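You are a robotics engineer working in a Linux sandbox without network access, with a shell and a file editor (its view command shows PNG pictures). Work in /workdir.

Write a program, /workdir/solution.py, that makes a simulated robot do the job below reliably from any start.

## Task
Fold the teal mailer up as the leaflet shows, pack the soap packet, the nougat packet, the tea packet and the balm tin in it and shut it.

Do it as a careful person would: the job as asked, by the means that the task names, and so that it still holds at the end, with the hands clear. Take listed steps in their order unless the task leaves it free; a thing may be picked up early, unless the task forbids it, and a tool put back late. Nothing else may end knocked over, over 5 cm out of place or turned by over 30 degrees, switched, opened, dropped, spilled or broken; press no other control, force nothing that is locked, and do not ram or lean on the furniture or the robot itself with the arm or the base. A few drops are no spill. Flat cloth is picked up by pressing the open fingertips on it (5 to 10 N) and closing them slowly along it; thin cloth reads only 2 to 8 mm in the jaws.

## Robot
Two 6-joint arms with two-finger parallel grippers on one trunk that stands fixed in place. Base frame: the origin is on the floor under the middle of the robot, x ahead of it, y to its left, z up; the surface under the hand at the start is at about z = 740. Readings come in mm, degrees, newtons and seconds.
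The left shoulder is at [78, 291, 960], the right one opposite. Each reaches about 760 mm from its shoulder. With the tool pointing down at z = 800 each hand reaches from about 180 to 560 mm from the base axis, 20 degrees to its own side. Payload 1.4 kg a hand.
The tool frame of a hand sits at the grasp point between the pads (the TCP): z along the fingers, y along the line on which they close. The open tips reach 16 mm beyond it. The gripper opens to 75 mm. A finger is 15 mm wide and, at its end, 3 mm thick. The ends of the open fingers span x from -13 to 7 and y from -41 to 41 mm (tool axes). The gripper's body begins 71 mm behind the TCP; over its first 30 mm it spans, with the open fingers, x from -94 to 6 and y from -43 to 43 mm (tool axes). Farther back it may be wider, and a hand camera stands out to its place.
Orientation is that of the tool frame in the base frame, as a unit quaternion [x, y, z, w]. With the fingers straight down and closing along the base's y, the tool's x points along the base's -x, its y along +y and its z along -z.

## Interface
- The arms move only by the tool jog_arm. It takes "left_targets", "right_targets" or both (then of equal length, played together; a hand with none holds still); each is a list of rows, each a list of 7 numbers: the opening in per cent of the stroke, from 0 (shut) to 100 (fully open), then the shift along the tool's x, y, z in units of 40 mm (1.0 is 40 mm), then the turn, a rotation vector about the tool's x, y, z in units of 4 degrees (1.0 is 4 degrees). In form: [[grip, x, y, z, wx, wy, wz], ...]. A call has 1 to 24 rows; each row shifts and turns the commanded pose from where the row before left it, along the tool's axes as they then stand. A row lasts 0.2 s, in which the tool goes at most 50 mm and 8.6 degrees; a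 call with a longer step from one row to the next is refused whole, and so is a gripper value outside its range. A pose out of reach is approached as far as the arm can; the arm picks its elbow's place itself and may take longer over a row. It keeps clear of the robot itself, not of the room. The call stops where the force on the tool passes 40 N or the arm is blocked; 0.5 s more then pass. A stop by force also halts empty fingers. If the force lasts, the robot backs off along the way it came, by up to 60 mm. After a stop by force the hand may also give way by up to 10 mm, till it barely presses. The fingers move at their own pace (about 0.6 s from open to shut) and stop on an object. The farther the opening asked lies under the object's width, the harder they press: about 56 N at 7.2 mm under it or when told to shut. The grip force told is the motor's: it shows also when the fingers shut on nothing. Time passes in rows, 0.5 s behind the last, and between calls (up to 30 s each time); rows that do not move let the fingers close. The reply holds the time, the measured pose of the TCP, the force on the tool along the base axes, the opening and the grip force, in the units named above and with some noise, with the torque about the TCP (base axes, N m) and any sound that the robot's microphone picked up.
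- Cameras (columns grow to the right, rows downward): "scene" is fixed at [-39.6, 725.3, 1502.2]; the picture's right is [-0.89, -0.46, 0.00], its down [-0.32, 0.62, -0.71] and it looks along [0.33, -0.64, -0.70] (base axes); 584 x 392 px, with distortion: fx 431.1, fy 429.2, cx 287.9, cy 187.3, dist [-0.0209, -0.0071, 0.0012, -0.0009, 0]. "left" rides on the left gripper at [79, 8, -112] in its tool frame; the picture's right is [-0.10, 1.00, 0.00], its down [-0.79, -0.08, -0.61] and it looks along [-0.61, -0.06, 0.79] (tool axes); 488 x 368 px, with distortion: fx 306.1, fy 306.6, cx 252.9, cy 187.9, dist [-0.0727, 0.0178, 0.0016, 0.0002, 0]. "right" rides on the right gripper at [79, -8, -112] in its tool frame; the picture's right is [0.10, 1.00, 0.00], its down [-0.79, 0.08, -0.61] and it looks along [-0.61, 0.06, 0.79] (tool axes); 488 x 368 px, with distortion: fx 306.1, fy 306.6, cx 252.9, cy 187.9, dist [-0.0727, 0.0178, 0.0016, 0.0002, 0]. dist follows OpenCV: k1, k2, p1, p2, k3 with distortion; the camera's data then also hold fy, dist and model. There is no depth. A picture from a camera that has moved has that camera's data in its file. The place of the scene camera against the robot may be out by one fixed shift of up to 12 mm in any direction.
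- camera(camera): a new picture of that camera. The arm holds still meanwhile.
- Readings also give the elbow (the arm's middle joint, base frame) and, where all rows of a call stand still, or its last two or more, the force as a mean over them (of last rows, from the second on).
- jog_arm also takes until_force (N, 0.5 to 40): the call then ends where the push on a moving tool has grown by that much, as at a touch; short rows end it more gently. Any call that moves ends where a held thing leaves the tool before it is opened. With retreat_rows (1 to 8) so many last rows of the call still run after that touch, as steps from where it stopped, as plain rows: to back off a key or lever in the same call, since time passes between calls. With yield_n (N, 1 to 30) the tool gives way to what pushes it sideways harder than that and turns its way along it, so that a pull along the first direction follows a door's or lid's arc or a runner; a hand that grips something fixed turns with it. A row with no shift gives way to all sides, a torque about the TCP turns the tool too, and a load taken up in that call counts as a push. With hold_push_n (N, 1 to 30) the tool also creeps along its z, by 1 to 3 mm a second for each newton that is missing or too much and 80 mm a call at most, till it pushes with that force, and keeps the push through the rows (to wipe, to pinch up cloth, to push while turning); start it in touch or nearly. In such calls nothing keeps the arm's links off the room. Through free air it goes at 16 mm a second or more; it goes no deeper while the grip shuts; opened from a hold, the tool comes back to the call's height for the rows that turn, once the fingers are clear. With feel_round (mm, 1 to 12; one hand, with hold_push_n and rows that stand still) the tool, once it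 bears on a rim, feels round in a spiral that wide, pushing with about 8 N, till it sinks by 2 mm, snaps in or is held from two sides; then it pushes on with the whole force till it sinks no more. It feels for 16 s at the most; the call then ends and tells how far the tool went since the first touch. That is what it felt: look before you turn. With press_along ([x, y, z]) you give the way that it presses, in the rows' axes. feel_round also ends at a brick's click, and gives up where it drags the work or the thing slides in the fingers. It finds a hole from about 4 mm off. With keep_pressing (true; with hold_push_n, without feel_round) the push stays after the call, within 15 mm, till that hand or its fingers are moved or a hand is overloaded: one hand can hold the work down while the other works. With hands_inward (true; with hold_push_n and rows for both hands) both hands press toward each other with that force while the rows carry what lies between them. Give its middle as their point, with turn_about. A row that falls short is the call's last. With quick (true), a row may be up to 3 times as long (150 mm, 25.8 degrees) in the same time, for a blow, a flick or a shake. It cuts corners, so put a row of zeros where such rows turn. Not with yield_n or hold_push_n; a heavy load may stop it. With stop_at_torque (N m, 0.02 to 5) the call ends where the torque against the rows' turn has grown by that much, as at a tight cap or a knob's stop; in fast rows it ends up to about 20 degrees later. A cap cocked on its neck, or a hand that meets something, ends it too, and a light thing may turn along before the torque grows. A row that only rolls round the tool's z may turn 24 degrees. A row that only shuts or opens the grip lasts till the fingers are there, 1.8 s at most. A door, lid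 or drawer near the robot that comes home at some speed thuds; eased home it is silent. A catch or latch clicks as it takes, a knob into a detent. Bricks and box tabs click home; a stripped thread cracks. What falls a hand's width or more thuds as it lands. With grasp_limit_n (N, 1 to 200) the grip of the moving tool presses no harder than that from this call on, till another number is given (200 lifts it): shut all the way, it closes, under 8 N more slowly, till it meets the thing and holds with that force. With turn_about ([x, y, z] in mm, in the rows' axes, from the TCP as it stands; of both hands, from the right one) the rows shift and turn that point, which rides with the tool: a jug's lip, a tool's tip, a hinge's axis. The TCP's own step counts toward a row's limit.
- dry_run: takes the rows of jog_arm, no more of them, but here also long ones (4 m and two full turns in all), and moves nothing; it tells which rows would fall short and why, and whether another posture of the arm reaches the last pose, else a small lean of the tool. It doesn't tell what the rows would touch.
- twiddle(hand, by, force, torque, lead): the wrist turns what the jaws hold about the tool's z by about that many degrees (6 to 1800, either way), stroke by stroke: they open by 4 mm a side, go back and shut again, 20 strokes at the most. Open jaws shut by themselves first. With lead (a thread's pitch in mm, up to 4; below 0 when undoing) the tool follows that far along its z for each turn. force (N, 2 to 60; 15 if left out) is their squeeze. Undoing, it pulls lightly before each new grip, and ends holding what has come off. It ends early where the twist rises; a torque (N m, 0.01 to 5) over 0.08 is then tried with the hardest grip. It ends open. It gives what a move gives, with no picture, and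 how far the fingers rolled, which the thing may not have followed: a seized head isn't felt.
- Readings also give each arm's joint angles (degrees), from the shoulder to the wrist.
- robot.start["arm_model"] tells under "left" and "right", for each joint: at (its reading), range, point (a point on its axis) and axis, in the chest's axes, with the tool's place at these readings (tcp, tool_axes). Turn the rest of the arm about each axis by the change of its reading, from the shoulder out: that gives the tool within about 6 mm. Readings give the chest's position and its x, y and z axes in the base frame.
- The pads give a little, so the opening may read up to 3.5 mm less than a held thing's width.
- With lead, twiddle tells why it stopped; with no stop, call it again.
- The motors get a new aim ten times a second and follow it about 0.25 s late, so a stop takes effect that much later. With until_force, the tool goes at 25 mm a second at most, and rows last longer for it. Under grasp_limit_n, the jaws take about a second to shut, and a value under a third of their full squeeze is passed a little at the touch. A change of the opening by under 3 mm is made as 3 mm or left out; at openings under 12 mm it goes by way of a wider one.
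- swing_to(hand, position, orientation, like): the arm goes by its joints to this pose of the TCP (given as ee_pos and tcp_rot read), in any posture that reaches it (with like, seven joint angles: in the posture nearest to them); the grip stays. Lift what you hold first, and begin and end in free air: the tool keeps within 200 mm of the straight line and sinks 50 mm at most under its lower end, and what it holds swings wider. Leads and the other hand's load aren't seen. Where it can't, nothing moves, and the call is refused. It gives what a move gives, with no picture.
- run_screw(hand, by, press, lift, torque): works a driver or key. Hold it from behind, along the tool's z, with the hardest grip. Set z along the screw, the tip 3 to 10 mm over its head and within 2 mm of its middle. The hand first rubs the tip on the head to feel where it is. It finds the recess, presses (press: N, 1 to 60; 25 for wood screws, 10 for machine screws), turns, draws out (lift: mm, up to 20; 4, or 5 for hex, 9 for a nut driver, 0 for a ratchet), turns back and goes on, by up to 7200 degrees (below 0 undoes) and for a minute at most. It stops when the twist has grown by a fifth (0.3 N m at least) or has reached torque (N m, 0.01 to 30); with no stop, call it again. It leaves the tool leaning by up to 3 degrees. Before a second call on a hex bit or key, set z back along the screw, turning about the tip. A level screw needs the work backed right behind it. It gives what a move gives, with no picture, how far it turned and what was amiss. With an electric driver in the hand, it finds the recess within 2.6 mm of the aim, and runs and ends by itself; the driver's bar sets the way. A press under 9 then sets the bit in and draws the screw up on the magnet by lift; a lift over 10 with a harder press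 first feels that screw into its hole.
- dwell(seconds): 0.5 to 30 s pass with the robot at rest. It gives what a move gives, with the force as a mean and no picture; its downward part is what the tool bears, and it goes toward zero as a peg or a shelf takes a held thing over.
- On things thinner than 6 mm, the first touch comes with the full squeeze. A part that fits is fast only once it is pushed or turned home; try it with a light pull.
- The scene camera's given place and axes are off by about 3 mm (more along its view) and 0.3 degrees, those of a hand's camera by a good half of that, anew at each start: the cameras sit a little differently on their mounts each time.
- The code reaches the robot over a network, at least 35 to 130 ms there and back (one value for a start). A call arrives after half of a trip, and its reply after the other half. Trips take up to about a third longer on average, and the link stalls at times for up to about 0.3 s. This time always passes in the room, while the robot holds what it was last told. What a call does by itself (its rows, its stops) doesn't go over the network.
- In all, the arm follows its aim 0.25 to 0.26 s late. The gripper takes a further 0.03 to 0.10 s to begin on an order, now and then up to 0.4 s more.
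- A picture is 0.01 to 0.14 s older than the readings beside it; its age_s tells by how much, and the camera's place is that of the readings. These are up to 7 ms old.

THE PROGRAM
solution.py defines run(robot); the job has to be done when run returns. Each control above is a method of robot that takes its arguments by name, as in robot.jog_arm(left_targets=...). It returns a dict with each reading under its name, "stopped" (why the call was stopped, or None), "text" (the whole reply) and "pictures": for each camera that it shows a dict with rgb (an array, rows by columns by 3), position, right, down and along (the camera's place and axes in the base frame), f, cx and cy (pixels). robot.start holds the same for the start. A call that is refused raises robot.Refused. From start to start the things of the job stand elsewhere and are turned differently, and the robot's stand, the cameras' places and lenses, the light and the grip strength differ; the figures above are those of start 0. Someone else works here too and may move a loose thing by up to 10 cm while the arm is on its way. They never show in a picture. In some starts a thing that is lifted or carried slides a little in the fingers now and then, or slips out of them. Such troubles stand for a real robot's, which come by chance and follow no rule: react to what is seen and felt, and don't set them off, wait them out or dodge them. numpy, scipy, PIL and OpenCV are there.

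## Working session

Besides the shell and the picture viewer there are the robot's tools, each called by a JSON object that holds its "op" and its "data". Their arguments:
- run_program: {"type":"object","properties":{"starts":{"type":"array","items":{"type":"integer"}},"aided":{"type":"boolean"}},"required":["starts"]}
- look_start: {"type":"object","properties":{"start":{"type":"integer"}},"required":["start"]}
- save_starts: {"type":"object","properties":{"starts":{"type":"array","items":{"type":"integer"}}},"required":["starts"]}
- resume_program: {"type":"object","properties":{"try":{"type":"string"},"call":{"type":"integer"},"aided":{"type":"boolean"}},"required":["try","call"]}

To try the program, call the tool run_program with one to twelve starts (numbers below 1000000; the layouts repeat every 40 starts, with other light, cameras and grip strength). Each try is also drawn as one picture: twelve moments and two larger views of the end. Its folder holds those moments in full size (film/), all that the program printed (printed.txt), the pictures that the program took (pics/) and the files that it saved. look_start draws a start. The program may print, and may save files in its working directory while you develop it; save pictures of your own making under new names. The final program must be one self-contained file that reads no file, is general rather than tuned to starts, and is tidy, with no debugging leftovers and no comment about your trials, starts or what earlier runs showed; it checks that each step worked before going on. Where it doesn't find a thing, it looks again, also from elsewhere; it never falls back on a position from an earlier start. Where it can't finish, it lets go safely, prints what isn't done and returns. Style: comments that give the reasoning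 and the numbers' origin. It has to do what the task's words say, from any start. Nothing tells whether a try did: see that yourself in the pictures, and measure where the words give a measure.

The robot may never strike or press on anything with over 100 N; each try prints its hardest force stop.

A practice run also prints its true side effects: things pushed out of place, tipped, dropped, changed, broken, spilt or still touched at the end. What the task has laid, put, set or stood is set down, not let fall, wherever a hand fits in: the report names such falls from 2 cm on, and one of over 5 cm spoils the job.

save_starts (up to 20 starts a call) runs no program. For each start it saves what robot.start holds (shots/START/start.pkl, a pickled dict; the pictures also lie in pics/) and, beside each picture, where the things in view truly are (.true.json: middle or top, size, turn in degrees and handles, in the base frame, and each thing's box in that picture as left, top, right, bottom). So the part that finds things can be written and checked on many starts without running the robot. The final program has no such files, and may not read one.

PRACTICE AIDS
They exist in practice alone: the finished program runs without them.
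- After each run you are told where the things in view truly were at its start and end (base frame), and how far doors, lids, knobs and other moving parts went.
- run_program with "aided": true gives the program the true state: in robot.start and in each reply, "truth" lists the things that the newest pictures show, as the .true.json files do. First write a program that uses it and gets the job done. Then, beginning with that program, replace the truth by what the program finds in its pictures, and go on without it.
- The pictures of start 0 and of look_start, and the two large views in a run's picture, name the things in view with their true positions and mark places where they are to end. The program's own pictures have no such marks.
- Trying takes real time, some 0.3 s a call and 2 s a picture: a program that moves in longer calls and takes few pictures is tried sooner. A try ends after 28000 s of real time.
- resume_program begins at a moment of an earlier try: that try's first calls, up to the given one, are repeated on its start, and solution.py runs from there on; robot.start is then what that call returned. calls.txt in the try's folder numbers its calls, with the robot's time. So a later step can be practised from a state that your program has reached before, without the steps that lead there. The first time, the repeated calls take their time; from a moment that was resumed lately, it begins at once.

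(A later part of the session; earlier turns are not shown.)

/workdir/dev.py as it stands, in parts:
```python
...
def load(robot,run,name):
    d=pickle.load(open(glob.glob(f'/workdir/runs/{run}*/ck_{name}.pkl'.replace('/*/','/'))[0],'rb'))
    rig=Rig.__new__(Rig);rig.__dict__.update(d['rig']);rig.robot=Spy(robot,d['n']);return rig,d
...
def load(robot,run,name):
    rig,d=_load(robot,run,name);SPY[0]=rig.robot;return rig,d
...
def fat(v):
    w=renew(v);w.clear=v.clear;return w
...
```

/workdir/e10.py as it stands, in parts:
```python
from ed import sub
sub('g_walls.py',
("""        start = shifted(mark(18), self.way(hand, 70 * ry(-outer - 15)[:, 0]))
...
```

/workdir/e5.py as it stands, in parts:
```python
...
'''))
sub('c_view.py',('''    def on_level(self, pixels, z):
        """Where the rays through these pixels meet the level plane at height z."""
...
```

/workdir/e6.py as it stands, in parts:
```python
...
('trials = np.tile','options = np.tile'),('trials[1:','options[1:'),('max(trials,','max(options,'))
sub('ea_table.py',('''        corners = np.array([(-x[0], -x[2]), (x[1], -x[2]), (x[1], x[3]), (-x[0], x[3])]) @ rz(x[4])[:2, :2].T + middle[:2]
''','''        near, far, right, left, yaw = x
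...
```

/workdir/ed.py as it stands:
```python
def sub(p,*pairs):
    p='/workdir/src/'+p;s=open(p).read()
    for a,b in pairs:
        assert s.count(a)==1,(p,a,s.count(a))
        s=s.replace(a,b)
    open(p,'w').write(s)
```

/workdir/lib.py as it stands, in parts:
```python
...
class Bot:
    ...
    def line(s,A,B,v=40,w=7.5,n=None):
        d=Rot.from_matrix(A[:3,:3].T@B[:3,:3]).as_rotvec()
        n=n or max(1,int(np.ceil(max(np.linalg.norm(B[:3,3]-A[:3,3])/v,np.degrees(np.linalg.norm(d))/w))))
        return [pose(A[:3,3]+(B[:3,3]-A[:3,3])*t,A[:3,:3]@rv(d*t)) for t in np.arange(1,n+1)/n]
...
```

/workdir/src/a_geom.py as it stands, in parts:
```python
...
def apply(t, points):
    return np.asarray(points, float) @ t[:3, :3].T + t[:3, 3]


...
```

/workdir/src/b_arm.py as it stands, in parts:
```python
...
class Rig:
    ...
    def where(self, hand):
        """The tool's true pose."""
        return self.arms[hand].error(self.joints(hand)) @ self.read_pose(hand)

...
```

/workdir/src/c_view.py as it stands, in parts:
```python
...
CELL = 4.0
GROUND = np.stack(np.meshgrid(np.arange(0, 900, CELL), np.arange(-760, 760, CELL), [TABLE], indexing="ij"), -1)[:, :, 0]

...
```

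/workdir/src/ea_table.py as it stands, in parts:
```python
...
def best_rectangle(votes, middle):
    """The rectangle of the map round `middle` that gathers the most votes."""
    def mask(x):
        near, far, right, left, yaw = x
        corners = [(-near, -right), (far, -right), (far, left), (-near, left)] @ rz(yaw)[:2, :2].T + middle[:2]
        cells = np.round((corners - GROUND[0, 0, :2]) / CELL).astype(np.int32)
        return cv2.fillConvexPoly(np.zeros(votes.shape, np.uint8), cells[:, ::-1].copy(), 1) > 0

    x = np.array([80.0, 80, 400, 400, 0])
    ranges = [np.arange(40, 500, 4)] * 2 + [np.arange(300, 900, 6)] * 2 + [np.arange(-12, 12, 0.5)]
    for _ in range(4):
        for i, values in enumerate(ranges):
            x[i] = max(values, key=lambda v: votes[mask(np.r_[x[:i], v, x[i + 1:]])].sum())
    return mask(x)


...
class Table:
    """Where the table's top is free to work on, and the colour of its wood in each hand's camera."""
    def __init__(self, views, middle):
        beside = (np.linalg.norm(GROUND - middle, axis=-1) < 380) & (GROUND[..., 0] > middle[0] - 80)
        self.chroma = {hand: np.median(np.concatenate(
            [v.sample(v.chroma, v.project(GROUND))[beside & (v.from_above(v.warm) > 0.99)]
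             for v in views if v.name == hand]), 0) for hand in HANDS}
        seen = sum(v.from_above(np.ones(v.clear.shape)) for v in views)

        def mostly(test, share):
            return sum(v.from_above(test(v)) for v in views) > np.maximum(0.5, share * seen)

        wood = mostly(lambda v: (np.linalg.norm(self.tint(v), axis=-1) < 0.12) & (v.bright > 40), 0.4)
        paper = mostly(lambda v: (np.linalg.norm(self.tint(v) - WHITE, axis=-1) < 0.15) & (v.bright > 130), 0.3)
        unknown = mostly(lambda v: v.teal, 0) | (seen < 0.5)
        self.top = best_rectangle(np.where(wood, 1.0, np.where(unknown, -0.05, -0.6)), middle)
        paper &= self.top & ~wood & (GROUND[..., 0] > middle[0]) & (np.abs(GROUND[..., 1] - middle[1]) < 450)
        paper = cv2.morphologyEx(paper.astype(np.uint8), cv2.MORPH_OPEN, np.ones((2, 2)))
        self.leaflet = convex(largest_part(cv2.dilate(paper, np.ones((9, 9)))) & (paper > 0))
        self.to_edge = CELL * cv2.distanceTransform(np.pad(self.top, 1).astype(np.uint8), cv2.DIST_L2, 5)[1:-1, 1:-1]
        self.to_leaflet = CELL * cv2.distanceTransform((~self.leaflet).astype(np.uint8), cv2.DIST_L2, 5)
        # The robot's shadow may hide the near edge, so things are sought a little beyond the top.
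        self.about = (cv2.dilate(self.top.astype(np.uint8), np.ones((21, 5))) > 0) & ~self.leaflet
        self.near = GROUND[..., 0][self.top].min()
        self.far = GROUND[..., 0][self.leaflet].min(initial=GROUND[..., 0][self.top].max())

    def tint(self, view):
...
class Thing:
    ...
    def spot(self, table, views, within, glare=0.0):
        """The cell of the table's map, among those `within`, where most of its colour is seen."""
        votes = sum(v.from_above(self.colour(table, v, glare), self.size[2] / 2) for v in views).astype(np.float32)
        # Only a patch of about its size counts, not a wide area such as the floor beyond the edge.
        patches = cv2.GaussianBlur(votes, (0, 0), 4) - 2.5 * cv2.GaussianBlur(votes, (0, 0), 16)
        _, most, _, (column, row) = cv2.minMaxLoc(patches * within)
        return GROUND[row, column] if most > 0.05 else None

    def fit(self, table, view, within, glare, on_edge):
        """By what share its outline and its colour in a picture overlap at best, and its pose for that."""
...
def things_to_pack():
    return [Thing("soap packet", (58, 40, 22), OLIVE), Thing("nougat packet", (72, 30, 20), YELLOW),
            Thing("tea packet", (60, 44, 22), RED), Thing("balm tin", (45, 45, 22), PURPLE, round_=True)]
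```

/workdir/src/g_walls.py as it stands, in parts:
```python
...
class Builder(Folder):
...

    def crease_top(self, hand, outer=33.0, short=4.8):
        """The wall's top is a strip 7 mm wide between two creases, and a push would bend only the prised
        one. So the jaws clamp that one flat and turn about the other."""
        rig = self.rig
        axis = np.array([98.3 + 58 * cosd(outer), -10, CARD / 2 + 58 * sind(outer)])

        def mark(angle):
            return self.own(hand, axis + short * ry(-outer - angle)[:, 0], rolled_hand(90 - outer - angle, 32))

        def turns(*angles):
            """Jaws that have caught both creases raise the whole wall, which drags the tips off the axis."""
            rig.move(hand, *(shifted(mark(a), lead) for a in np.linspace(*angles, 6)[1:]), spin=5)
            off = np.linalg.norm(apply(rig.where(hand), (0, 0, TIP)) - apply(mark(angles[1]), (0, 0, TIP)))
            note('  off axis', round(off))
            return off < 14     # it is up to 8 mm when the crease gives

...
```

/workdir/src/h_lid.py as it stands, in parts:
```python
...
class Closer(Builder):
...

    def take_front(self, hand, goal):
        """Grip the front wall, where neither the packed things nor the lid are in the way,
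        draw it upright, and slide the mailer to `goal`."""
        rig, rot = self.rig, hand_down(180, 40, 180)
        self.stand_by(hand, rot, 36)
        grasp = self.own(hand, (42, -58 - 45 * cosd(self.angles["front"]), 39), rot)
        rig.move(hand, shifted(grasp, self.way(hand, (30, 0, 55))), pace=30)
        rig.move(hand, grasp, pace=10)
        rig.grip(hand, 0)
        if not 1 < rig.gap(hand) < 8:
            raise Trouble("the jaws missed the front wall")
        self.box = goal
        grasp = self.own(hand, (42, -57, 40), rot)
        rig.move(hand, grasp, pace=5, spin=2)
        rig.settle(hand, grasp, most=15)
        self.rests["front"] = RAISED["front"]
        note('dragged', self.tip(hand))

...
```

```bash
cd /workdir && grep -v "^    \[" runs/135_start190/log.txt | cut -c1-130 | head -60
```

```text
resumed 129_start190 9
pin [14.  -4.7  2.2] [ 0.4  1.2 16.4] | #534 F=76 B=73 lfe=77 rfe=80 lbe=71 rbe=73 lo=36 ro=37 ri=24 x=451 y=7 yaw=-92
rails [-90.1  -1.1  53.6] | #537 F=79 lfe=72 lo=18 li=22
square [-94.8  -0.3  45.1] | #538 F=86 B=88 lfe=68 lbe=63 rbe=80 lo=10 ro=28
eased [-94.6  -0.2  46. ] | #539 F=85 B=86 rbe=76 lo=15
clamped 2.8 [140.5 -10.1  36.8] | #546 rbe=81 ro=43 rt=6 ri=2
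  off axis 21 | #547 rfe=84 rbe=85 ro=59 y=5
clamped 2.5 [146.4  -7.6  39.8] | #551 lfe=66 rfe=80 rbe=81 ro=42 rt=8
  off axis 16 | #552 rfe=84 rbe=84 ro=54 rt=12
TROUBLE a side wall's top won't bend | #554 rfe=80 rbe=80 lo=13 ro=36 rt=1 ri=10 x=453
SEE [447.  -2.] -91.0 err -0 -3 -0.1 T~22 lfe~78 lo~20 ro~30 ri~23 0.93 | #571 T=12 lo=23 ri=13 x=447 y=1
pin [14.5 -5.4  2.5] [-0.7  0.2 18. ] | #574 F=82 B=80 rbe=73
rails [-87.9  -4.9  50.6] | #577 B=81 lfe=63 lbe=61 lo=18 li=18
square [-89.   -5.5  47.1] | #578 F=90 lfe=60 rfe=85 lo=5 ro=32
eased [-89.   -5.6  47.1] | #579 
clamped 2.8 [137.6  -8.   37.4] | #586 lfe=58 rfe=87 lbe=59 rbe=77 ro=43 rt=6 ri=1
  off axis 24 | #587 rbe=82 ro=57
clamped 2.8 [143.1 -12.   40.7] | #592 lfe=56 rfe=84 rbe=74 ro=37 rt=10
  off axis 17 | #593 rfe=86 rbe=80 ro=51 rt=14
TROUBLE a side wall's top won't bend | #595 lbe=57 rbe=73 ro=35 rt=2 ri=10 tilt=2
SEE [446.   0.] -91.9 err 0 -1 0.2 T~20 lfe~77 lo~10 ro~30 ri~23 0.93 | #612 lfe=62 rfe=80 lo=14 ri=13 x=445 tilt=0
pin [14.3 -5.4  2.4] [-0.1  1.4 18.2] | #615 F=84 B=80
rails [-87.4  -4.   50.6] | #618 F=85 lfe=60
square [-89.1  -6.   46.3] | #619 F=92 B=82 lfe=58 rfe=88 lo=1
eased [-88.6  -4.9  47.2] | #620 F=92 B=81 lo=2
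clamped 2.8 [141.2  -8.4  37.4] | #626 lfe=55 rbe=76 ro=41 rt=9 ri=-0
  off axis 21 | #627 rbe=81 ro=56
clamped 2.5 [143.7 -10.4  40.5] | #630 lbe=55 rbe=75 ro=39
  off axis 16 | #631 rbe=80 ro=52 rt=14 ri=1
TROUBLE a side wall's top won't bend | #633 rbe=73 ro=37 rt=2 ri=9
SEE [446.   2.] -92.8 err 1 -1 -0.1 T~20 lfe~77 lo~7 ro~30 ri~23 0.93 | #650 lfe=62 rfe=80 lo=12 ri=12 y=4
pin [15.2 -5.1  2.3] [-1.7  0.  16.1] | #653 F=84 B=80 lbe=57
rails [-86.   -4.4  50.3] | #656 F=85 lfe=60 lbe=55
square [-87.8  -4.3  47.1] | #657 F=92 B=82 lfe=58 rfe=88 lo=1 ro=34
eased [-88.2  -4.8  46.9] | #658 F=92 B=80 lo=2
clamped 2.8 [140.5  -7.3  37.8] | #665 lfe=56 rbe=76 ro=42 rt=8 ri=-0
  off axis 21 | #666 rbe=81 ro=57
clamped 2.5 [146.1  -8.7  38.8] | #671 lbe=54 rbe=73 ro=36 rt=13 ri=2
  off axis 9 | #672 rbe=76 ro=43 rt=22
  off axis 10 | #673 rt=43
  off axis 7 | #674 ro=40 rt=68
  off axis 8 | #675 rbe=74 rt=88
turned 2.5 [140.5  -8.3  42.3] | #676 
off | #679 lfe=55 ro=31 rt=51 ri=9
down [101.8 -14.4  13.5] | #698 rfe=90 lbe=50 rbe=89 ro=89 rt=82 ri=81
pinched 0 8.5 [ 97.  -13.1  15.4] | #699 rt=70 ri=110
again 8.8 | #701 ri=110
slid [ 97.4 -12.2  13.7] 9.2 | #703 lfe=53 x=443 tilt=0
again 8.8 | #706 ri=109 y=2 yaw=-94
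slid [ 97.8 -14.6  10.8] 9.5 | #708 ro=90 rt=76 ri=104 tilt=0
again 8.8 | #711 
slid [ 98.  -12.2  14.9] 9.5 | #713 x=441 tilt=0
again 9.0 | #716 rt=79
   #718 heard: click, click
slid [ 98.4 -12.1  10.9] 9.5 | #718 tilt=0
off | #721 lfe=50 lbe=47 ri=100 tilt=2
seat [81.8  0.5 59. ] | #724 rt=84 ri=97 tilt=0
SEE [442.   0.] -94.3 err 1 -1 0.1 lfe~77 rfe~81 rbe~97 ro~90 rt~52 0.93 | #739 
seat [80.9 -2.4 59. ] | #742 B=88 lbe=57 rt=85 ri=95
ears in [-48.    2.4  33.5] | #749 F=91 lfe=138 lbe=141 lo=11
```

```bash
cd /workdir && python - <<'EOF'
from ed import sub
sub('g_walls.py',("return off < 14     # it is up to 8 mm when the crease gives","return off < 22     # a crease that gives ends within 10 mm, one that doesn't at 30 to 40"),("short=4.8","short=5.0"))
EOF
cat > sweep.py <<'EOF'
from dev import *
import sys
# leaflet as in 38, and mirrored
def gap(P,s,foot=622,slope=0.62):
    u=(P[...,0]+s*P[...,1])/2**.5;v=(s*P[...,1]-P[...,0])/2**.5+20*0
    h=P[...,2]-740
    a=(foot+slope*np.minimum(h,265)-u)/np.hypot(1,slope);b=np.abs(v+20)-210;c=h-265
    D=np.stack([a,b,c],-1);return np.where(D.max(-1)>0,np.linalg.norm(np.maximum(D,0),axis=-1),D.max(-1))
H=np.r_[HULL,[[0,40,16],[0,-40,16]]]
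im=np.full((500,750,3),255,np.uint8)
px=lambda x,y:(int((750-y)/2),int((900-x)/2))
low=np.full((500,750),999.)
res={}
for run in sys.argv[1:]:
    for st,n,h,P,names in pickle.load(open(f'runs/{run}/rows.pkl','rb')):
        if st in(2,3): continue
        Q=np.array([apply(p,H) for p in P])
        for s in (1,-1):
            k=(s,st,h,names[0]);res[k]=min(res.get(k,999),gap(Q,s).min())
        if st==11 and names[0] not in('take_front','let_go'): continue
        for q in Q.reshape(-1,3):
            c=px(*q[:2]);low[c[1]-3:c[1]+4,c[0]-3:c[0]+4]=np.minimum(low[c[1]-3:c[1]+4,c[0]-3:c[0]+4],q[2]-740)
for k,v in sorted(res.items()):
    if v<45: print(k,round(v))
im[low<70]=(200,230,255);im[low<40]=(0,160,255);im[low<10]=(0,0,200)
for x in range(0,900,100): cv2.line(im,px(x,-750),px(x,750),(150,150,150));cv2.putText(im,str(x),px(x,745),0,.4,0)
for y in range(-700,750,100): cv2.line(im,px(-100,y),px(900,y),(150,150,150));cv2.putText(im,str(y),px(870,y),0,.4,0)
for s,c in((1,(0,150,0)),(-1,(200,0,0))):
    cv2.line(im,px(290,590*s),px(590,295*s),c,2);cv2.polylines(im,[np.array([px(0,170*s),px(560,-365*s),px(900,0)])],False,c)
cv2.imwrite('m.png',im)
EOF
python sweep.py 129_start196 129_start189 129_start190; grep "calibrated" runs/129*/log.txt
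```

```text
(-1, 5, 'right', 'back_wall') 16
(-1, 8, 'right', 'ear') 27
(-1, 11, 'right', 'lift') -44
(-1, 11, 'right', 'pack') -5
(-1, 11, 'right', 'pick') -51
(-1, 11, 'right', 'settle') -46
(-1, 11, 'right', 'sight') -19
(1, 8, 'left', 'drive') 39
(1, 8, 'left', 'ear') 15
(1, 9, 'left', 'side_path') 42
(1, 11, 'left', 'lift') -48
(1, 11, 'left', 'pack') -26
(1, 11, 'left', 'pick') -56
(1, 11, 'left', 'settle') -55
(1, 11, 'left', 'sight') -21
runs/129_start189/log.txt:calibrated [6, 6] 0.65 [304.6 -46.9] -104.0 | #39 
runs/129_start189/log.txt:calibrated [6, 6] 0.67 [379.8  25.6] -179.5 | #260 
runs/129_start190/log.txt:calibrated [6, 6] 0.73 [485.1 -82.8] -117.1 | #39 
runs/129_start190/log.txt:calibrated [6, 6] 0.77 [391.5  74.3] -177.8 | #227 
runs/129_start196/log.txt:calibrated [6, 6] 0.91 [379.   96.9] 162.8 | #39 
runs/129_start196/log.txt:calibrated [6, 6] 0.99 [327.1  59.5] 179.4 | #231 
```

View /workdir/m.png

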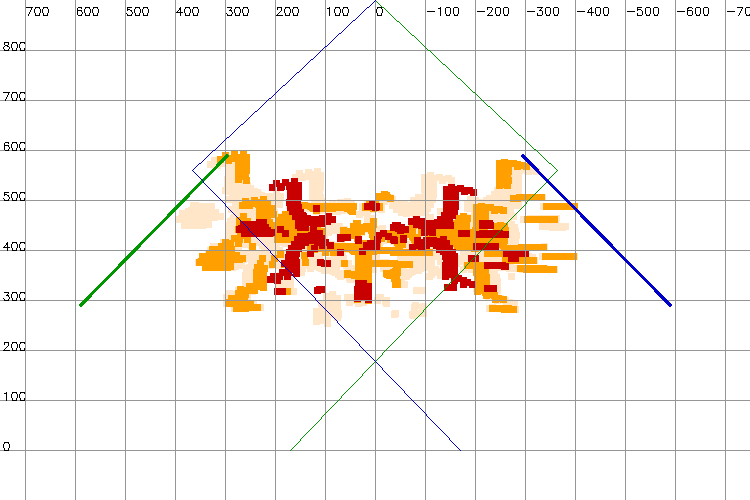

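```bash
cd /workdir && cp -r src bak/src_135 && cat > tabs.py <<'EOF'
from dev import *
import sys
from multiprocessing import Pool
def one(f):
    try:
        d=pickle.load(open(f,'rb'));V=[fat(v) for v in d['V']]
    except Exception as e: return f,None
    if len(V)<8: return f,None
    t=time.time();T=Table(V,apply(d['B'],(0,55,0)));t=time.time()-t
    S=[th.spot(T,V,T.about) for th in things_to_pack()]
    G=GROUND[T.top];L=GROUND[T.leaflet]
    return f,dict(near=T.near,far=T.far,yaw=getattr(T,'yaw',0),y=(G[:,1].min(),G[:,1].max()),L=(L[:,1].min(),L[:,1].max()) if len(L) else (0,0),S=[None if s is None else tuple(s[:2]) for s in S],t=t)
if __name__=='__main__':
    cv2.setNumThreads(1)
    with Pool(os.cpu_count()) as p: R=dict(p.map(one,sorted(glob.glob('runs/*/survey.pkl'))))
    pickle.dump(R,open(sys.argv[1],'wb'));print(len(R),sum(v is not None for v in R.values()))
EOF
nproc; time python tabs.py tabs_old.pkl
```

```text
2
112 112
real	0m44.831s
user	1m2.874s
sys	0m22.576s
```

```bash
cd /workdir && cat > e11.py <<'EOF'
from ed import sub
sub('c_view.py',("""GROUND = np.stack(np.meshgrid(np.arange(0, 900, CELL), np.arange(-760, 760, CELL), [TABLE], indexing="ij"), -1)[:, :, 0]""",
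"""GROUND = np.dstack(np.broadcast_arrays(*np.ogrid[-200:900:CELL, -800:800:CELL], TABLE))"""))
sub('ea_table.py',
('''    """The rectangle of the map round `middle` that gathers the most votes."""''','''    """The rectangle of the map round `middle` that gathers the most votes, and its turn against the robot."""'''),
("""    x = np.array([80.0, 80, 400, 400, 0])
    ranges = [np.arange(40, 500, 4)] * 2 + [np.arange(300, 900, 6)] * 2 + [np.arange(-12, 12, 0.5)]
    for _ in range(4):
        for i, values in enumerate(ranges):
            x[i] = max(values, key=lambda v: votes[mask(np.r_[x[:i], v, x[i + 1:]])].sum())
    return mask(x)
""","""    def fit(yaw):
        x = np.array([80.0, 80, 400, 400, yaw])
        ranges = [np.arange(40, 500, 4)] * 2 + [np.arange(300, 900, 6)] * 2 + [yaw + np.arange(-12, 12, 0.5)]
        for _ in range(4):
            for i, values in enumerate(ranges):
                x[i] = max(values, key=lambda v: votes[mask(np.r_[x[:i], v, x[i + 1:]])].sum())
        return mask(x), x[4]

    return max((fit(yaw) for yaw in (0, 23, -23, 46, -46)), key=lambda found: votes[found[0]].sum())
"""),
("""        self.top = best_rectangle(np.where(wood, 1.0, np.where(unknown, -0.05, -0.6)), middle)
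        paper &= self.top & ~wood & (GROUND[..., 0] > middle[0]) & (np.abs(GROUND[..., 1] - middle[1]) < 450)
""","""        self.top, self.yaw = best_rectangle(np.where(wood, 1.0, np.where(unknown, -0.05, -0.6)), middle)
        behind, aside, _ = np.moveaxis((GROUND - middle) @ rz(self.yaw), -1, 0)
        paper &= self.top & ~wood & (behind > 0) & (np.abs(aside) < 450)
"""),
("""        self.near = GROUND[..., 0][self.top].min()
        self.far = GROUND[..., 0][self.leaflet].min(initial=GROUND[..., 0][self.top].max())
""","""        # Straight ahead of the robot, the table is free between these two distances.
        ahead = np.abs(GROUND[0, :, 1]) < 150
        self.near = GROUND[self.top[:, ahead].argmax(0).max(), 0, 0]
        self.far = GROUND[..., 0][self.leaflet & ahead].min(initial=GROUND[..., 0][self.top].max())
"""))
EOF
python e11.py; time python tabs.py tabs_new.pkl; cat > tabcmp.py <<'EOF'
import pickle,numpy as np
A=pickle.load(open('tabs_old.pkl','rb'));B=pickle.load(open('tabs_new.pkl','rb'))
print('dnear',np.percentile([B[k]['near']-A[k]['near'] for k in A],[0,25,50,75,90,97]),'yaw',np.percentile([B[k]['yaw'] for k in A],[0,25,50,75,97]),'t',np.mean([B[k]['t'] for k in A]),np.mean([A[k]['t'] for k in A]))
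for k in A:
    a,b=A[k],B[k]
    ds=[i for i,(p,q) in enumerate(zip(a['S'],b['S'])) if (p is None)!=(q is None) or p is not None and np.hypot(p[0]-q[0],p[1]-q[1])>6]
    if abs(a['near']-b['near'])>24 or abs(np.clip(a['far'],563,570)-np.clip(b['far'],563,570))>1 or ds or abs(b['yaw'])>4 or np.abs(np.subtract(a['L'],b['L'])).max()>50 or b['near']>350: print(k[5:-11],a['near'],b['near'],a['far'],b['far'],b['yaw'],np.array(a['L']),np.array(b['L']),[(i,np.array(a['S'][i]),np.array(b['S'][i])) for i in ds])
EOF
python tabcmp.py
```

```text
112 112
dnear [ 0.  0.  8. 12. 20. 36.] yaw [-1.5   -0.5    0.     0.5    2.505] t 1.238259990300451 0.4097417742013931
099_start10 88.0 180.0 588.0 588.0 0.0 [-296.  148.] [-296.  148.] []
113_start52 252.0 288.0 716.0 716.0 3.0 [-280.  288.] [-280.  288.] []
114_start52 252.0 288.0 716.0 716.0 3.0 [-276.  288.] [-276.  288.] []
126_start38 132.0 268.0 328.0 896.0 53.0 [308. 560.] [308. 656.] []
128_start38 0.0 312.0 288.0 896.0 47.5 [308. 708.] [308. 680.] []
real	1m36.385s
user	2m31.142s
sys	0m38.804s
```

```bash
cd /workdir && ls && wc -l src/*.py && cat src/i_things.py
```

```text
FB.py
HI.py
K.sh
L.sh
LK.py
S.py
SQ.sh
T.py
__pycache__
all40.png
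bak
build.py
cal0.pkl
cal0.py
cal1.py
cam.py
chk.py
coll.npy
collset.pkl
dev.py
dry.pkl
e1.py
e10.py
e11.py
e2.py
e3.py
e4.py
e5.py
e6.py
e7.py
e8.py
e9.py
ed.py
ev.py
exp.py
exp1.py
fit0.py
fitbody.py
fitcoll.py
fitcoll2.py
full.sh
geo0.py
go.sh
kin.py
last.sh
lay.py
lib.py
lint.py
logs.sh
m.png
mg.sh
mont.py
off.py
peek.sh
pics
q.py
q2.py
q3.py
q4.py
q5.py
rect.py
runs
shots
solution.py
src
start0
steps.py
stiff.py
sv.py
sweep.py
t1.py
t10.py
t11.py
t12.py
t13.py
t14.py
t15.py
t16.py
t17.py
t18.py
t19.py
t2.py
t20.py
t21.py
t22.py
t23.py
t24.py
t25.py
t26.py
t27.py
t3.py
t30.py
t31.py
t32.py
t33.py
t34.py
t35.py
t4.py
t5.py
t6.py
t60.py
t61.py
t62.py
t7.py
t8.py
t9.py
tabcmp.py
tabs.py
tabs_new.pkl
tabs_old.pkl
tmp.png
top.png
top38.py
tr.py
truepose.npy
two.py
v
   145 src/a_geom.py
   378 src/b_arm.py
   106 src/c_view.py
   134 src/d_blank.py
    95 src/e_model.py
   148 src/ea_table.py
   184 src/f_fold.py
   296 src/g_walls.py
   163 src/h_lid.py
   370 src/i_things.py
   167 src/ia_shove.py
   279 src/j_job.py
    30 src/k_run.py
  2495 total
# ------------------------------------------------------- handling the things

# Poses from which each hand sees the middle of the table and its own side.
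SURVEY = [(340, 300, 1040, -120, 12), (400, 300, 1000, -40, 25), (340, 420, 1040, 80, 12), (340, 300, 1000, 120, 12)]
# Where each thing goes (box frame, long side along x): x, y when lowered, y when let go, the thing's
# tilt, and the hand's heading and pitch. Either tilt or pitch keeps the wrist's motor, which sticks
# out by 90 mm, off the standing lid. The front row leaves 17 mm for the tuck.
SLOTS = {"nougat packet": (36, 27, 35, 28, 0, 18), "soap packet": (-36, 22, 30, 0, 90, 46),
         "balm tin": (-40, -17, -15, 0, 90, 28), "tea packet": (36, -12, -10, 0, 90, 28)}
ASIDE = 440.0       # the hands sweep the table to 370 mm on either side of the mailer
SQUEEZE = 7.0       # newtons: ten times what the light packets need, and too little to dent them


def grasp_pose(heading, pitch, roll=0.0, opening=0.0):
    """The tool's pose in a thing's frame, with the pads' ends at its middle and no tip on the table."""
    rot = rz(heading) @ rx(roll) @ hand_down(0, pitch, 0)
    return pose(UP * (13 + opening / 2 * abs(sind(roll))) - rot @ (0, 0, TIP - 7), rot)


def approach(target):
    """The poses on the way to a grasp. From the first, back along the fingers, the camera sees the whole thing."""
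    return [shifted(target @ pose((0, 0, -50)), UP * 35), shifted(target, UP * 40), target]


class Packer(Closer):
    """Finds the things, clears them off the work place and packs them."""

    def __init__(self, rig):
        super().__init__(rig)
        self.things = things_to_pack()
        self.table = None
        self.source = None      # the hand that last picked a thing up, and its pose then

    def look_round(self):
        """Pictures of the whole table from above, the middle and both sides."""
        rig, views = self.rig, []
        sides = {h: rig.arms[h].side for h in HANDS}
        for x, y, z, heading, lean in SURVEY:
            rig.travel({h: pose((x, y * s, z), hand_down(heading * s, lean)) for h, s in sides.items()},
                       {h: STROKE for h in HANDS})
            views += [rig.look(h) for h in HANDS]
        self.park(*HANDS)
        return views

    def spot_things(self, views, things, glare=0.0):
        """Place things roughly, by their colours."""
        for thing in things:
            spot = thing.spot(self.table, views, self.table.about, glare)
            thing.place = None if spot is None else pose(spot)
            note('spot', thing.name, None if spot is None else spot[:2])

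    def is_free(self, hand, poses):
        """Whether the hand can take these poses, clear of the leaflet and with its camera ahead of the plate."""
        return (all(self.table.to_leaflet[cell_of(apply(p, HULL))].min() > 12 for p in poses)
                and all(apply(p, CAMERA)[0] > PLATE[0] + 30 for p in poses)
                and self.rig.ease(hand, poses) > 3)

    @staticmethod
    def hand_for(thing):
        return LEFT if thing.place[1, 3] > 0 else RIGHT

    def refind(self, thing, hand):
        """Update a thing's pose from the hand's present view of where it was last seen."""
        view = self.rig.look(hand)
        ALL.append((thing.name, view))
        near = np.linalg.norm(GROUND - thing.place[:3, 3], axis=-1) < 150
        fits = []
        for on_edge in range(3):
            # A thing in full view overlaps by 0.9 or more. Standing on edge is rare, so it has to fit clearly better.
            if all(fit[0] < 0.88 for fit in fits):
                for glare in (0, 0.4, 0.6):
                    overlap, place = thing.fit(self.table, view, near & self.table.about, glare, on_edge)
                    fits.append((overlap - 0.08 * bool(on_edge), place, on_edge))
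        overlap, place, on_edge = max(fits, key=lambda fit: fit[0])
        note('  see', thing.name, *miss(self, thing, place), round(overlap, 2), on_edge or '')
        if overlap > 0.7:
            thing.place, thing.on_edge = place, on_edge
        return overlap > 0.7

    def sight(self, thing):
        """Take a close look at a thing, after a new search of the table if it isn't where it was."""
        rig = self.rig
        for attempt in range(3):
            if attempt or thing.place is None:
                self.spot_things(self.look_round(), [thing], 0.4 * (attempt > 1))
            if thing.place is None:
                continue
            hand, target = self.hand_for(thing), thing.place[:3, 3]
            out = bearing(target - rig.arms[hand].points[0])
            # Along this line in the tool's frame a thing shows midway between the fingers and the picture's edge.
            poses = (pose(target, hand_down(out + aside, lean, out)) @ pose((0.31 * back, 0, -140 - back))
                     for back, lean, aside in product((0, 60, 120), (0, 20, 40, -20, -35), (0, 60, -60, 100, -100)))
            above = next((p for p in poses if self.is_free(hand, [p])), None)
            if above is not None:
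                rig.travel({hand: above}, {hand: STROKE})
                if self.refind(thing, hand):
                    return
        raise Trouble(f"the {thing.name} isn't to be seen")

    def can_grasp(self, hand, place, grasp):
        """Whether a grasp can be had, even if a closer look shows the thing 8 mm farther off."""
        poses, out = approach(place @ grasp), level(bearing(place[:3, 3] - self.rig.arms[hand].points[0]))
        return self.is_free(hand, poses) and self.rig.ease(hand, [shifted(p, 8 * out) for p in poses]) > 1

    def pick(self, thing, hand, grasp, width, opening):
        """Look once more from right above, since things may be moved, then grip and lift.
        Gives the tool's pose in the frame of the thing as it is held."""
        rig = self.rig
        thing.failed_grips += 1
        for _ in range(3):
            before = thing.place
            rig.travel({hand: approach(before @ grasp)[0]}, {hand: STROKE})
            if not self.refind(thing, hand) or thing.on_edge:
                raise Trouble(f"the {thing.name} doesn't lie where it did")
            thing.place = thing.turned_like(before)
            distance, angle = apart(before, thing.place)
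            if distance < 15 and angle < 15:
                break
        target = thing.place @ grasp
        rig.move(hand, shifted(target, UP * 40), shifted(target, UP * 26), pace=20, opening=opening)
        rig.settle(hand, shifted(target, UP * 26), most=15)
        rig.move(hand, shifted(rig.aim[hand], UP * -26), pace=8)
        rig.settle(hand, target, most=10)
        rig.play({hand: [rig.aim[hand]] * 8}, {hand: 0}, grasp_limit_n=SQUEEZE)
        held = inv(thing.place) @ rig.where(hand)
        note('  grip', width, rig.gap(hand), rig.reading[hand + '_grasp_force'], (held[:3, 3] - grasp[:3, 3]))
        if not -6 < rig.gap(hand) - width < 14:
            raise Trouble(f"the jaws missed the {thing.name}")
        rig.carrying, self.source = True, (hand, rig.aim[hand])
        self.lift(hand, shifted(rig.aim[hand], UP * 40), width=width)
        thing.failed_grips = 0
        # Across the jaws the thing has been drawn to their middle.
        return held @ pose((0, (inv(held) @ (0, 0, 13, 1))[1], 0))

    def lift(self, hand, *waypoints, width, pace=15.0):
        """Move a held thing, and check that it is still there."""
        if not self.rig.move(hand, *waypoints, pace=pace) or self.rig.gap(hand) < width - 6:
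            raise Trouble("a thing slipped from the jaws")

    def release(self, hand, opening):
        """Let go of a thing that lies on the table, and leave by the way of the approach."""
        rig = self.rig
        rig.carrying = False
        back, above, here = approach(rig.aim[hand])
        rig.play({hand: [here] * 4}, {hand: min(opening, STROKE)})
        rig.move(hand, above, pace=10)
        rig.move(hand, back, pace=25, grasp_limit_n=200)

    def packing_grasp(self, thing, hand, place):
        """The grasp that its slot calls for, and the thing's pose for which it is in reach, if any."""
        heading, pitch = SLOTS[thing.name][4:]
        grasp = grasp_pose(heading or 90 - 90 * self.rig.arms[hand].side, pitch)
        out = bearing(place[:3, 3] - self.rig.arms[hand].points[0])
        places = [place @ pose(rot=rz(a)) for a in range(0, 360, 20 if thing.round else 180)]
        places.sort(key=lambda p: abs(wrap(yaw_of(p @ grasp) + 180 - out)))
        return grasp, next((p for p in places if self.can_grasp(hand, p, grasp)), None)

    def depot(self, thing, hand):
        """A free place beside the work, where the thing lies ready for its packing grasp."""
        side, (heading, pitch) = self.rig.arms[hand].side, SLOTS[thing.name][4:]
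        others = [t.place[:3, 3] for t in self.things if t is not thing and t.place is not None]
        spots = np.array([(x, y * side, TABLE) for x in range(240, 600, 15) for y in range(380, 560, 15)])
        spots = spots[self.table.to_edge[cell_of(spots)] > 55]
        spots = [s for s in spots if all(np.linalg.norm(s - o) > 105 for o in others)]
        for spot in sorted(spots, key=lambda s: abs(s[0] - 380) + 4 * abs(abs(s[1]) - 470) + 400 * (abs(s[1]) < ASIDE)):
            out = bearing(spot - self.rig.arms[hand].points[0])
            place = pose(spot, rz(out - heading))
            if all(self.can_grasp(hand, place, grasp_pose(heading + off, pitch)) for off in (-20, 20)):
                return place
        raise Trouble(f"there is no room for the {thing.name}")

    def clearing_grasps(self, thing, hand, depot):
        """The ways to grip a thing and lay it on its depot, the plainest first."""
        others = [t for t in self.things if t is not thing and t.place is not None]
        # Out at the rim of the reach the hand has to lean, or to come in askew and let the jaws turn the thing.
        headings = range(0, 360, 30) if thing.round else range(0, 360, 90 if thing.size[0] < 62 else 180)
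        twists = [(0, roll) for roll in (0, 10, -10)] + [(skew, 0) for skew in (15, -15, 30, -30) if not thing.round]
        options = product(headings, (15, 30, 42, 0, -20, 50), twists)
        for heading, pitch, (skew, roll) in sorted(options, key=lambda o: (
                12 * (o[0] % 180 == 90 and not thing.round) + 0.3 * abs(o[1] - 15) + abs(o[2][0]) + 2 * abs(o[2][1]))):
            width = thing.size[0 if heading % 180 else 1]
            spanned = (width + 15 * abs(sind(skew))) / cosd(skew)
            opening = min(STROKE, spanned + 30)
            grasp = grasp_pose(heading + skew, pitch, roll, opening)
            tips = apply(thing.place @ grasp, [(0, s * (opening / 2 + 5), TIP) for s in (-1, 1)])
            if (spanned > STROKE - 10 or any(t.distance(tips).min() < 8 for t in others)
                    or not self.can_grasp(hand, thing.place, grasp)):
                continue
            goals = [depot @ pose(rot=rz(a - skew)) for a in range(0, 360, 30 if thing.round else 180)]
            goals.sort(key=lambda g: abs(wrap(yaw_of(g @ grasp) - yaw_of(thing.place @ grasp))))
            goal = next((g for g in goals if self.can_grasp(hand, g, grasp)), None)
            if goal is not None and self.rig.allows(hand, approach(thing.place @ grasp) + [thing.place @ grasp]):
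                note('aside', thing.name, heading, skew, pitch, roll, 'to', depot[:2, 3])
                yield grasp, width, opening, goal

    def stroke(self, thing, hand, ways, profile, force):
        """Draw the shut fingertips through points (along, up) from a thing's place, bearing down with a force,
        in the first of these directions that is in reach. Gives that direction."""
        rig = self.rig
        out = bearing(thing.place[:3, 3] - rig.arms[hand].points[0])
        for way, lean, aside in product(ways, (0, 15, 30, 42, -15, -30), (0, 35, -35, 70, -70, 105, -105)):
            rot = hand_down(out + aside, lean, out)
            points = np.array([thing.place[:3, 3] + way * along + UP * up for along, up in profile])
            poses = [pose(p - rot @ (0, 0, TIP), rot) for p in points]
            checked = [shifted(poses[0], UP * 60), poses[0], poses[-1], shifted(poses[-1], UP * 60)]
            # The fingers' slanted backs would ride over a standing thing.
            if ((not thing.on_edge or rot[:, 0] @ way > -0.3 and rot[:, 2] @ way > -0.1)
                    and all(t is thing or t.place is None or t.distance(points).min() > 30 for t in self.things)
                    and rig.ease(hand, checked) > 6 and self.is_free(hand, checked[2:]) and rig.allows(hand, checked)):
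                break
        else:
            raise Trouble(f"the {thing.name} is out of reach")
        note('stroke', thing.name, round(bearing(way)), lean, aside)
        rig.travel({hand: checked[0]}, {hand: 0})
        rig.move(hand, shifted(poses[0], UP * 12), pace=20)
        rig.settle(hand, shifted(poses[0], UP * 12), most=12)
        poses = [shifted(p, rig.aim[hand][:3, 3] - poses[0][:3, 3] - UP * 12) for p in poses]
        rig.play({hand: rig.steps(rig.aim[hand], poses[:1], 3) + poses + poses[-1:]},
                 pushes={hand: [0 * UP] * 4 + [-force * UP, force * (0.4 * way - UP)]})
        note('  slid', rig.where(hand)[:3, 3] - poses[-1][:3, 3], rig.force(hand))
        self.rise(hand, 60)
        return way

    def slide_clear(self, thing, hand):
        """Draw a thing that the jaws can't get round, by a light touch on its top,
        toward the ring round the shoulder that is easiest to reach."""
        out = thing.place[:3, 3] - self.rig.arms[hand].points[0]
        wish = bearing(out) + 180 if np.linalg.norm(out[:2]) > 430 else 0
        way = self.stroke(thing, hand, [level(wish + veer) for veer in (0, 25, -25, 50, -50)],
                          [(along, thing.size[2] - 2) for along in range(0, 82, 8)], 4)
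        thing.place = shifted(thing.place, way * 75)

    def lay_flat(self, thing, hand):
        """Tip a thing that stands on edge onto a face, away from the table's edge if that can be done.
        The finger rises as it pushes, as the face does, or its friction would make the thing slide."""
        ways = sorted((thing.place[:3, 1], -thing.place[:3, 1]),
                      key=lambda way: -self.table.to_edge[cell_of(thing.place[:3, 3] + 60 * way)])
        middle = thing.postures[thing.on_edge][:, 2].mean()
        way = self.stroke(thing, hand, ways, [(d - 16, max(middle + 0.6 * d, 10)) for d in range(-24, 41, 4)], 0)
        thing.place = shifted(thing.place, way * 30)

    def set_aside(self, thing):
        """Lay a thing on a depot; after two grips that failed, or if none can be had, slide it instead."""
        rig, hand = self.rig, self.hand_for(thing)
        if thing.on_edge:
            return self.lay_flat(thing, hand)
        depot = self.depot(thing, hand)
        if thing.round:
            thing.place = pose(thing.place[:3, 3])
        choice = next(self.clearing_grasps(thing, hand, depot), None) if thing.failed_grips < 2 else None
        if choice is None:
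            thing.failed_grips = 0
            return self.slide_clear(thing, hand)
        grasp, width, opening, goal = choice
        held = self.pick(thing, hand, grasp, width, opening)
        rig.travel({hand: shifted(goal @ held, UP * 40)})
        thing.place = depot
        self.lift(hand, shifted(goal @ held, UP * 12), goal @ held, width=width, pace=8)
        rig.settle(hand, goal @ held, most=10)
        self.release(hand, width + 25)

    def is_aside(self, thing):
        """Whether a thing lies clear of the folding, and so that it can be packed from there."""
        return (abs(thing.place[1, 3]) > ASIDE - 15 and not thing.on_edge
                and self.packing_grasp(thing, self.hand_for(thing), thing.place)[1] is not None)

    def clear_table(self):
        """Map the table and move the things off its middle, the outer ones first to make room."""
        views = self.look_round()
        self.table = Table(views, apply(self.box, (0, 55, 0)))
        keep('survey', dict(V=[slim(v) for v in views], B=self.box))
        self.spot_things(views, self.things)
        for thing in sorted(self.things, key=lambda t: 0 if t.place is None else -abs(t.place[1, 3])):
            def cleared():
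                self.sight(thing)
                return self.is_aside(thing)

            self.persist(f"the {thing.name} is still in the way", lambda: self.set_aside(thing), cleared, tries=8)
            self.park(self.hand_for(thing))

    def persist(self, complaint, step, done, look=lambda: None, tries=5):
        """Repeat a step until a check shows that it has worked."""
        for _ in range(tries):
            try:
                if done():
                    return
                step()
            except Trouble as trouble:
                note('TROUBLE', trouble)
                self.withdraw()
            look()
        if not done():
            raise Trouble(complaint)

    def put_back(self, hand, source):
        """Set a thing that is still in the jaws down where it was picked up."""
        rig = self.rig
        if rig.gap(hand) > 20 and rig.reading[hand + "_grasp_force"] > 2:
            if apart(rig.aim[hand], self.box)[0] < 170:
                rig.move(hand, shifted(rig.aim[hand], UP * (source[2, 3] + 85 - rig.aim[hand][2, 3])), pace=15)
            rig.travel({hand: shifted(source, UP * 40)})
            rig.move(hand, source, pace=8)

    def withdraw(self):
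        """Let go and get both hands up and out of the way."""
        rig = self.rig
        if rig.carrying:
            with suppress(Trouble):
                self.put_back(*self.source)
        rig.carrying = False
        for hand in HANDS:
            if rig.reading[hand + "_grasp_force"] > 2:
                rig.loosen(hand)
            for by in (UP * 90, rig.aim[hand][:3, 2] * -90, (40, 0, 80), (-40, 0, 80)):
                with suppress(Trouble):
                    if rig.aim[hand][2, 3] > 900 or rig.move(hand, shifted(rig.aim[hand], by), pace=20):
                        break
        for hand in HANDS * 2:
            with suppress(Trouble):
                self.park(hand)

    def pack(self, thing):
        """Set a thing down in its slot; one that doesn't lie ready for that is laid ready first."""
        rig = self.rig
        self.sight(thing)
        hand = self.hand_for(thing)
        grasp, place = self.packing_grasp(thing, hand, thing.place)
        if place is None or thing.on_edge or thing.failed_grips >= 2:
            return self.set_aside(thing)
        thing.place = place
        x, lowered, last, tilt, heading, _ = SLOTS[thing.name]
        width = thing.size[0 if heading else 1]
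        self.stow(other(hand))
        held = self.pick(thing, hand, grasp, width, min(STROKE, width + 30))

        def over(y, z, aside=0):
            point = x - aside * rig.arms[hand].side, y, CARD + z + width / 2 * sind(tilt)
            return self.box @ pose(point, rx(tilt)) @ held

        # It stays low, where a slip does no harm, until it has to rise over the wall; up there
        # the hand keeps to the front, away from the lid.
        beside, front = 165 + x * rig.arms[hand].side, lowered - 22
        rig.travel({hand: over(front - 15, 40, beside + 15)})
        thing.place = self.box @ pose((x, last, 0))
        self.lift(hand, over(front, 80, beside), over(front, 80), over(lowered, 66), over(lowered, 45),
                  width=width, pace=20)
        rig.settle(hand, over(lowered, 45), most=12)
        self.lift(hand, shifted(rig.aim[hand], UP * -43), width=width, pace=8)
        rig.move(hand, shifted(rig.aim[hand], self.way(hand, (0, last - lowered, 0))), pace=4)
        rig.settle(hand, over(last, 0), most=8)
        note('  laid', (rig.where(hand)[:3, 3] - over(last, 0)[:3, 3]).round(1), rig.gap(hand))
        rig.carrying = False
        rig.play({hand: [rig.aim[hand]] * 4}, {hand: width + 7})
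        rig.move(hand, shifted(rig.aim[hand], UP * 30), pace=8)
        rig.move(hand, over(lowered, 66), over(front - 10, 95), over(front - 30, 120, beside),
                 pace=25, grasp_limit_n=200)

    def look_inside(self):
        """Which things lie in the tray."""
        rig = self.rig
        self.stow(RIGHT)
        rig.travel({LEFT: gaze(apply(self.box, (-50, -50, 200)), apply(self.box, (0, 0, 25)))}, {LEFT: STROKE})
        view = rig.look(LEFT)
        ALL.append(('inside', view))
        floor = np.array([(x, y, 25) for x in (-88, 88) for y in (-52, 52)])
        inside = view.cover([apply(self.box, floor)]) & view.clear > 0
        counts = [int((t.colour(self.table, view, 0.4) & inside).sum()) for t in self.things]
        note('inside', counts)
        # From here a square millimetre of a top fills 0.7 pixels; print covers up to 60 % of it.
        return {t.name for t, count in zip(self.things, counts) if count > 0.16 * t.size[0] * t.size[1]}
```

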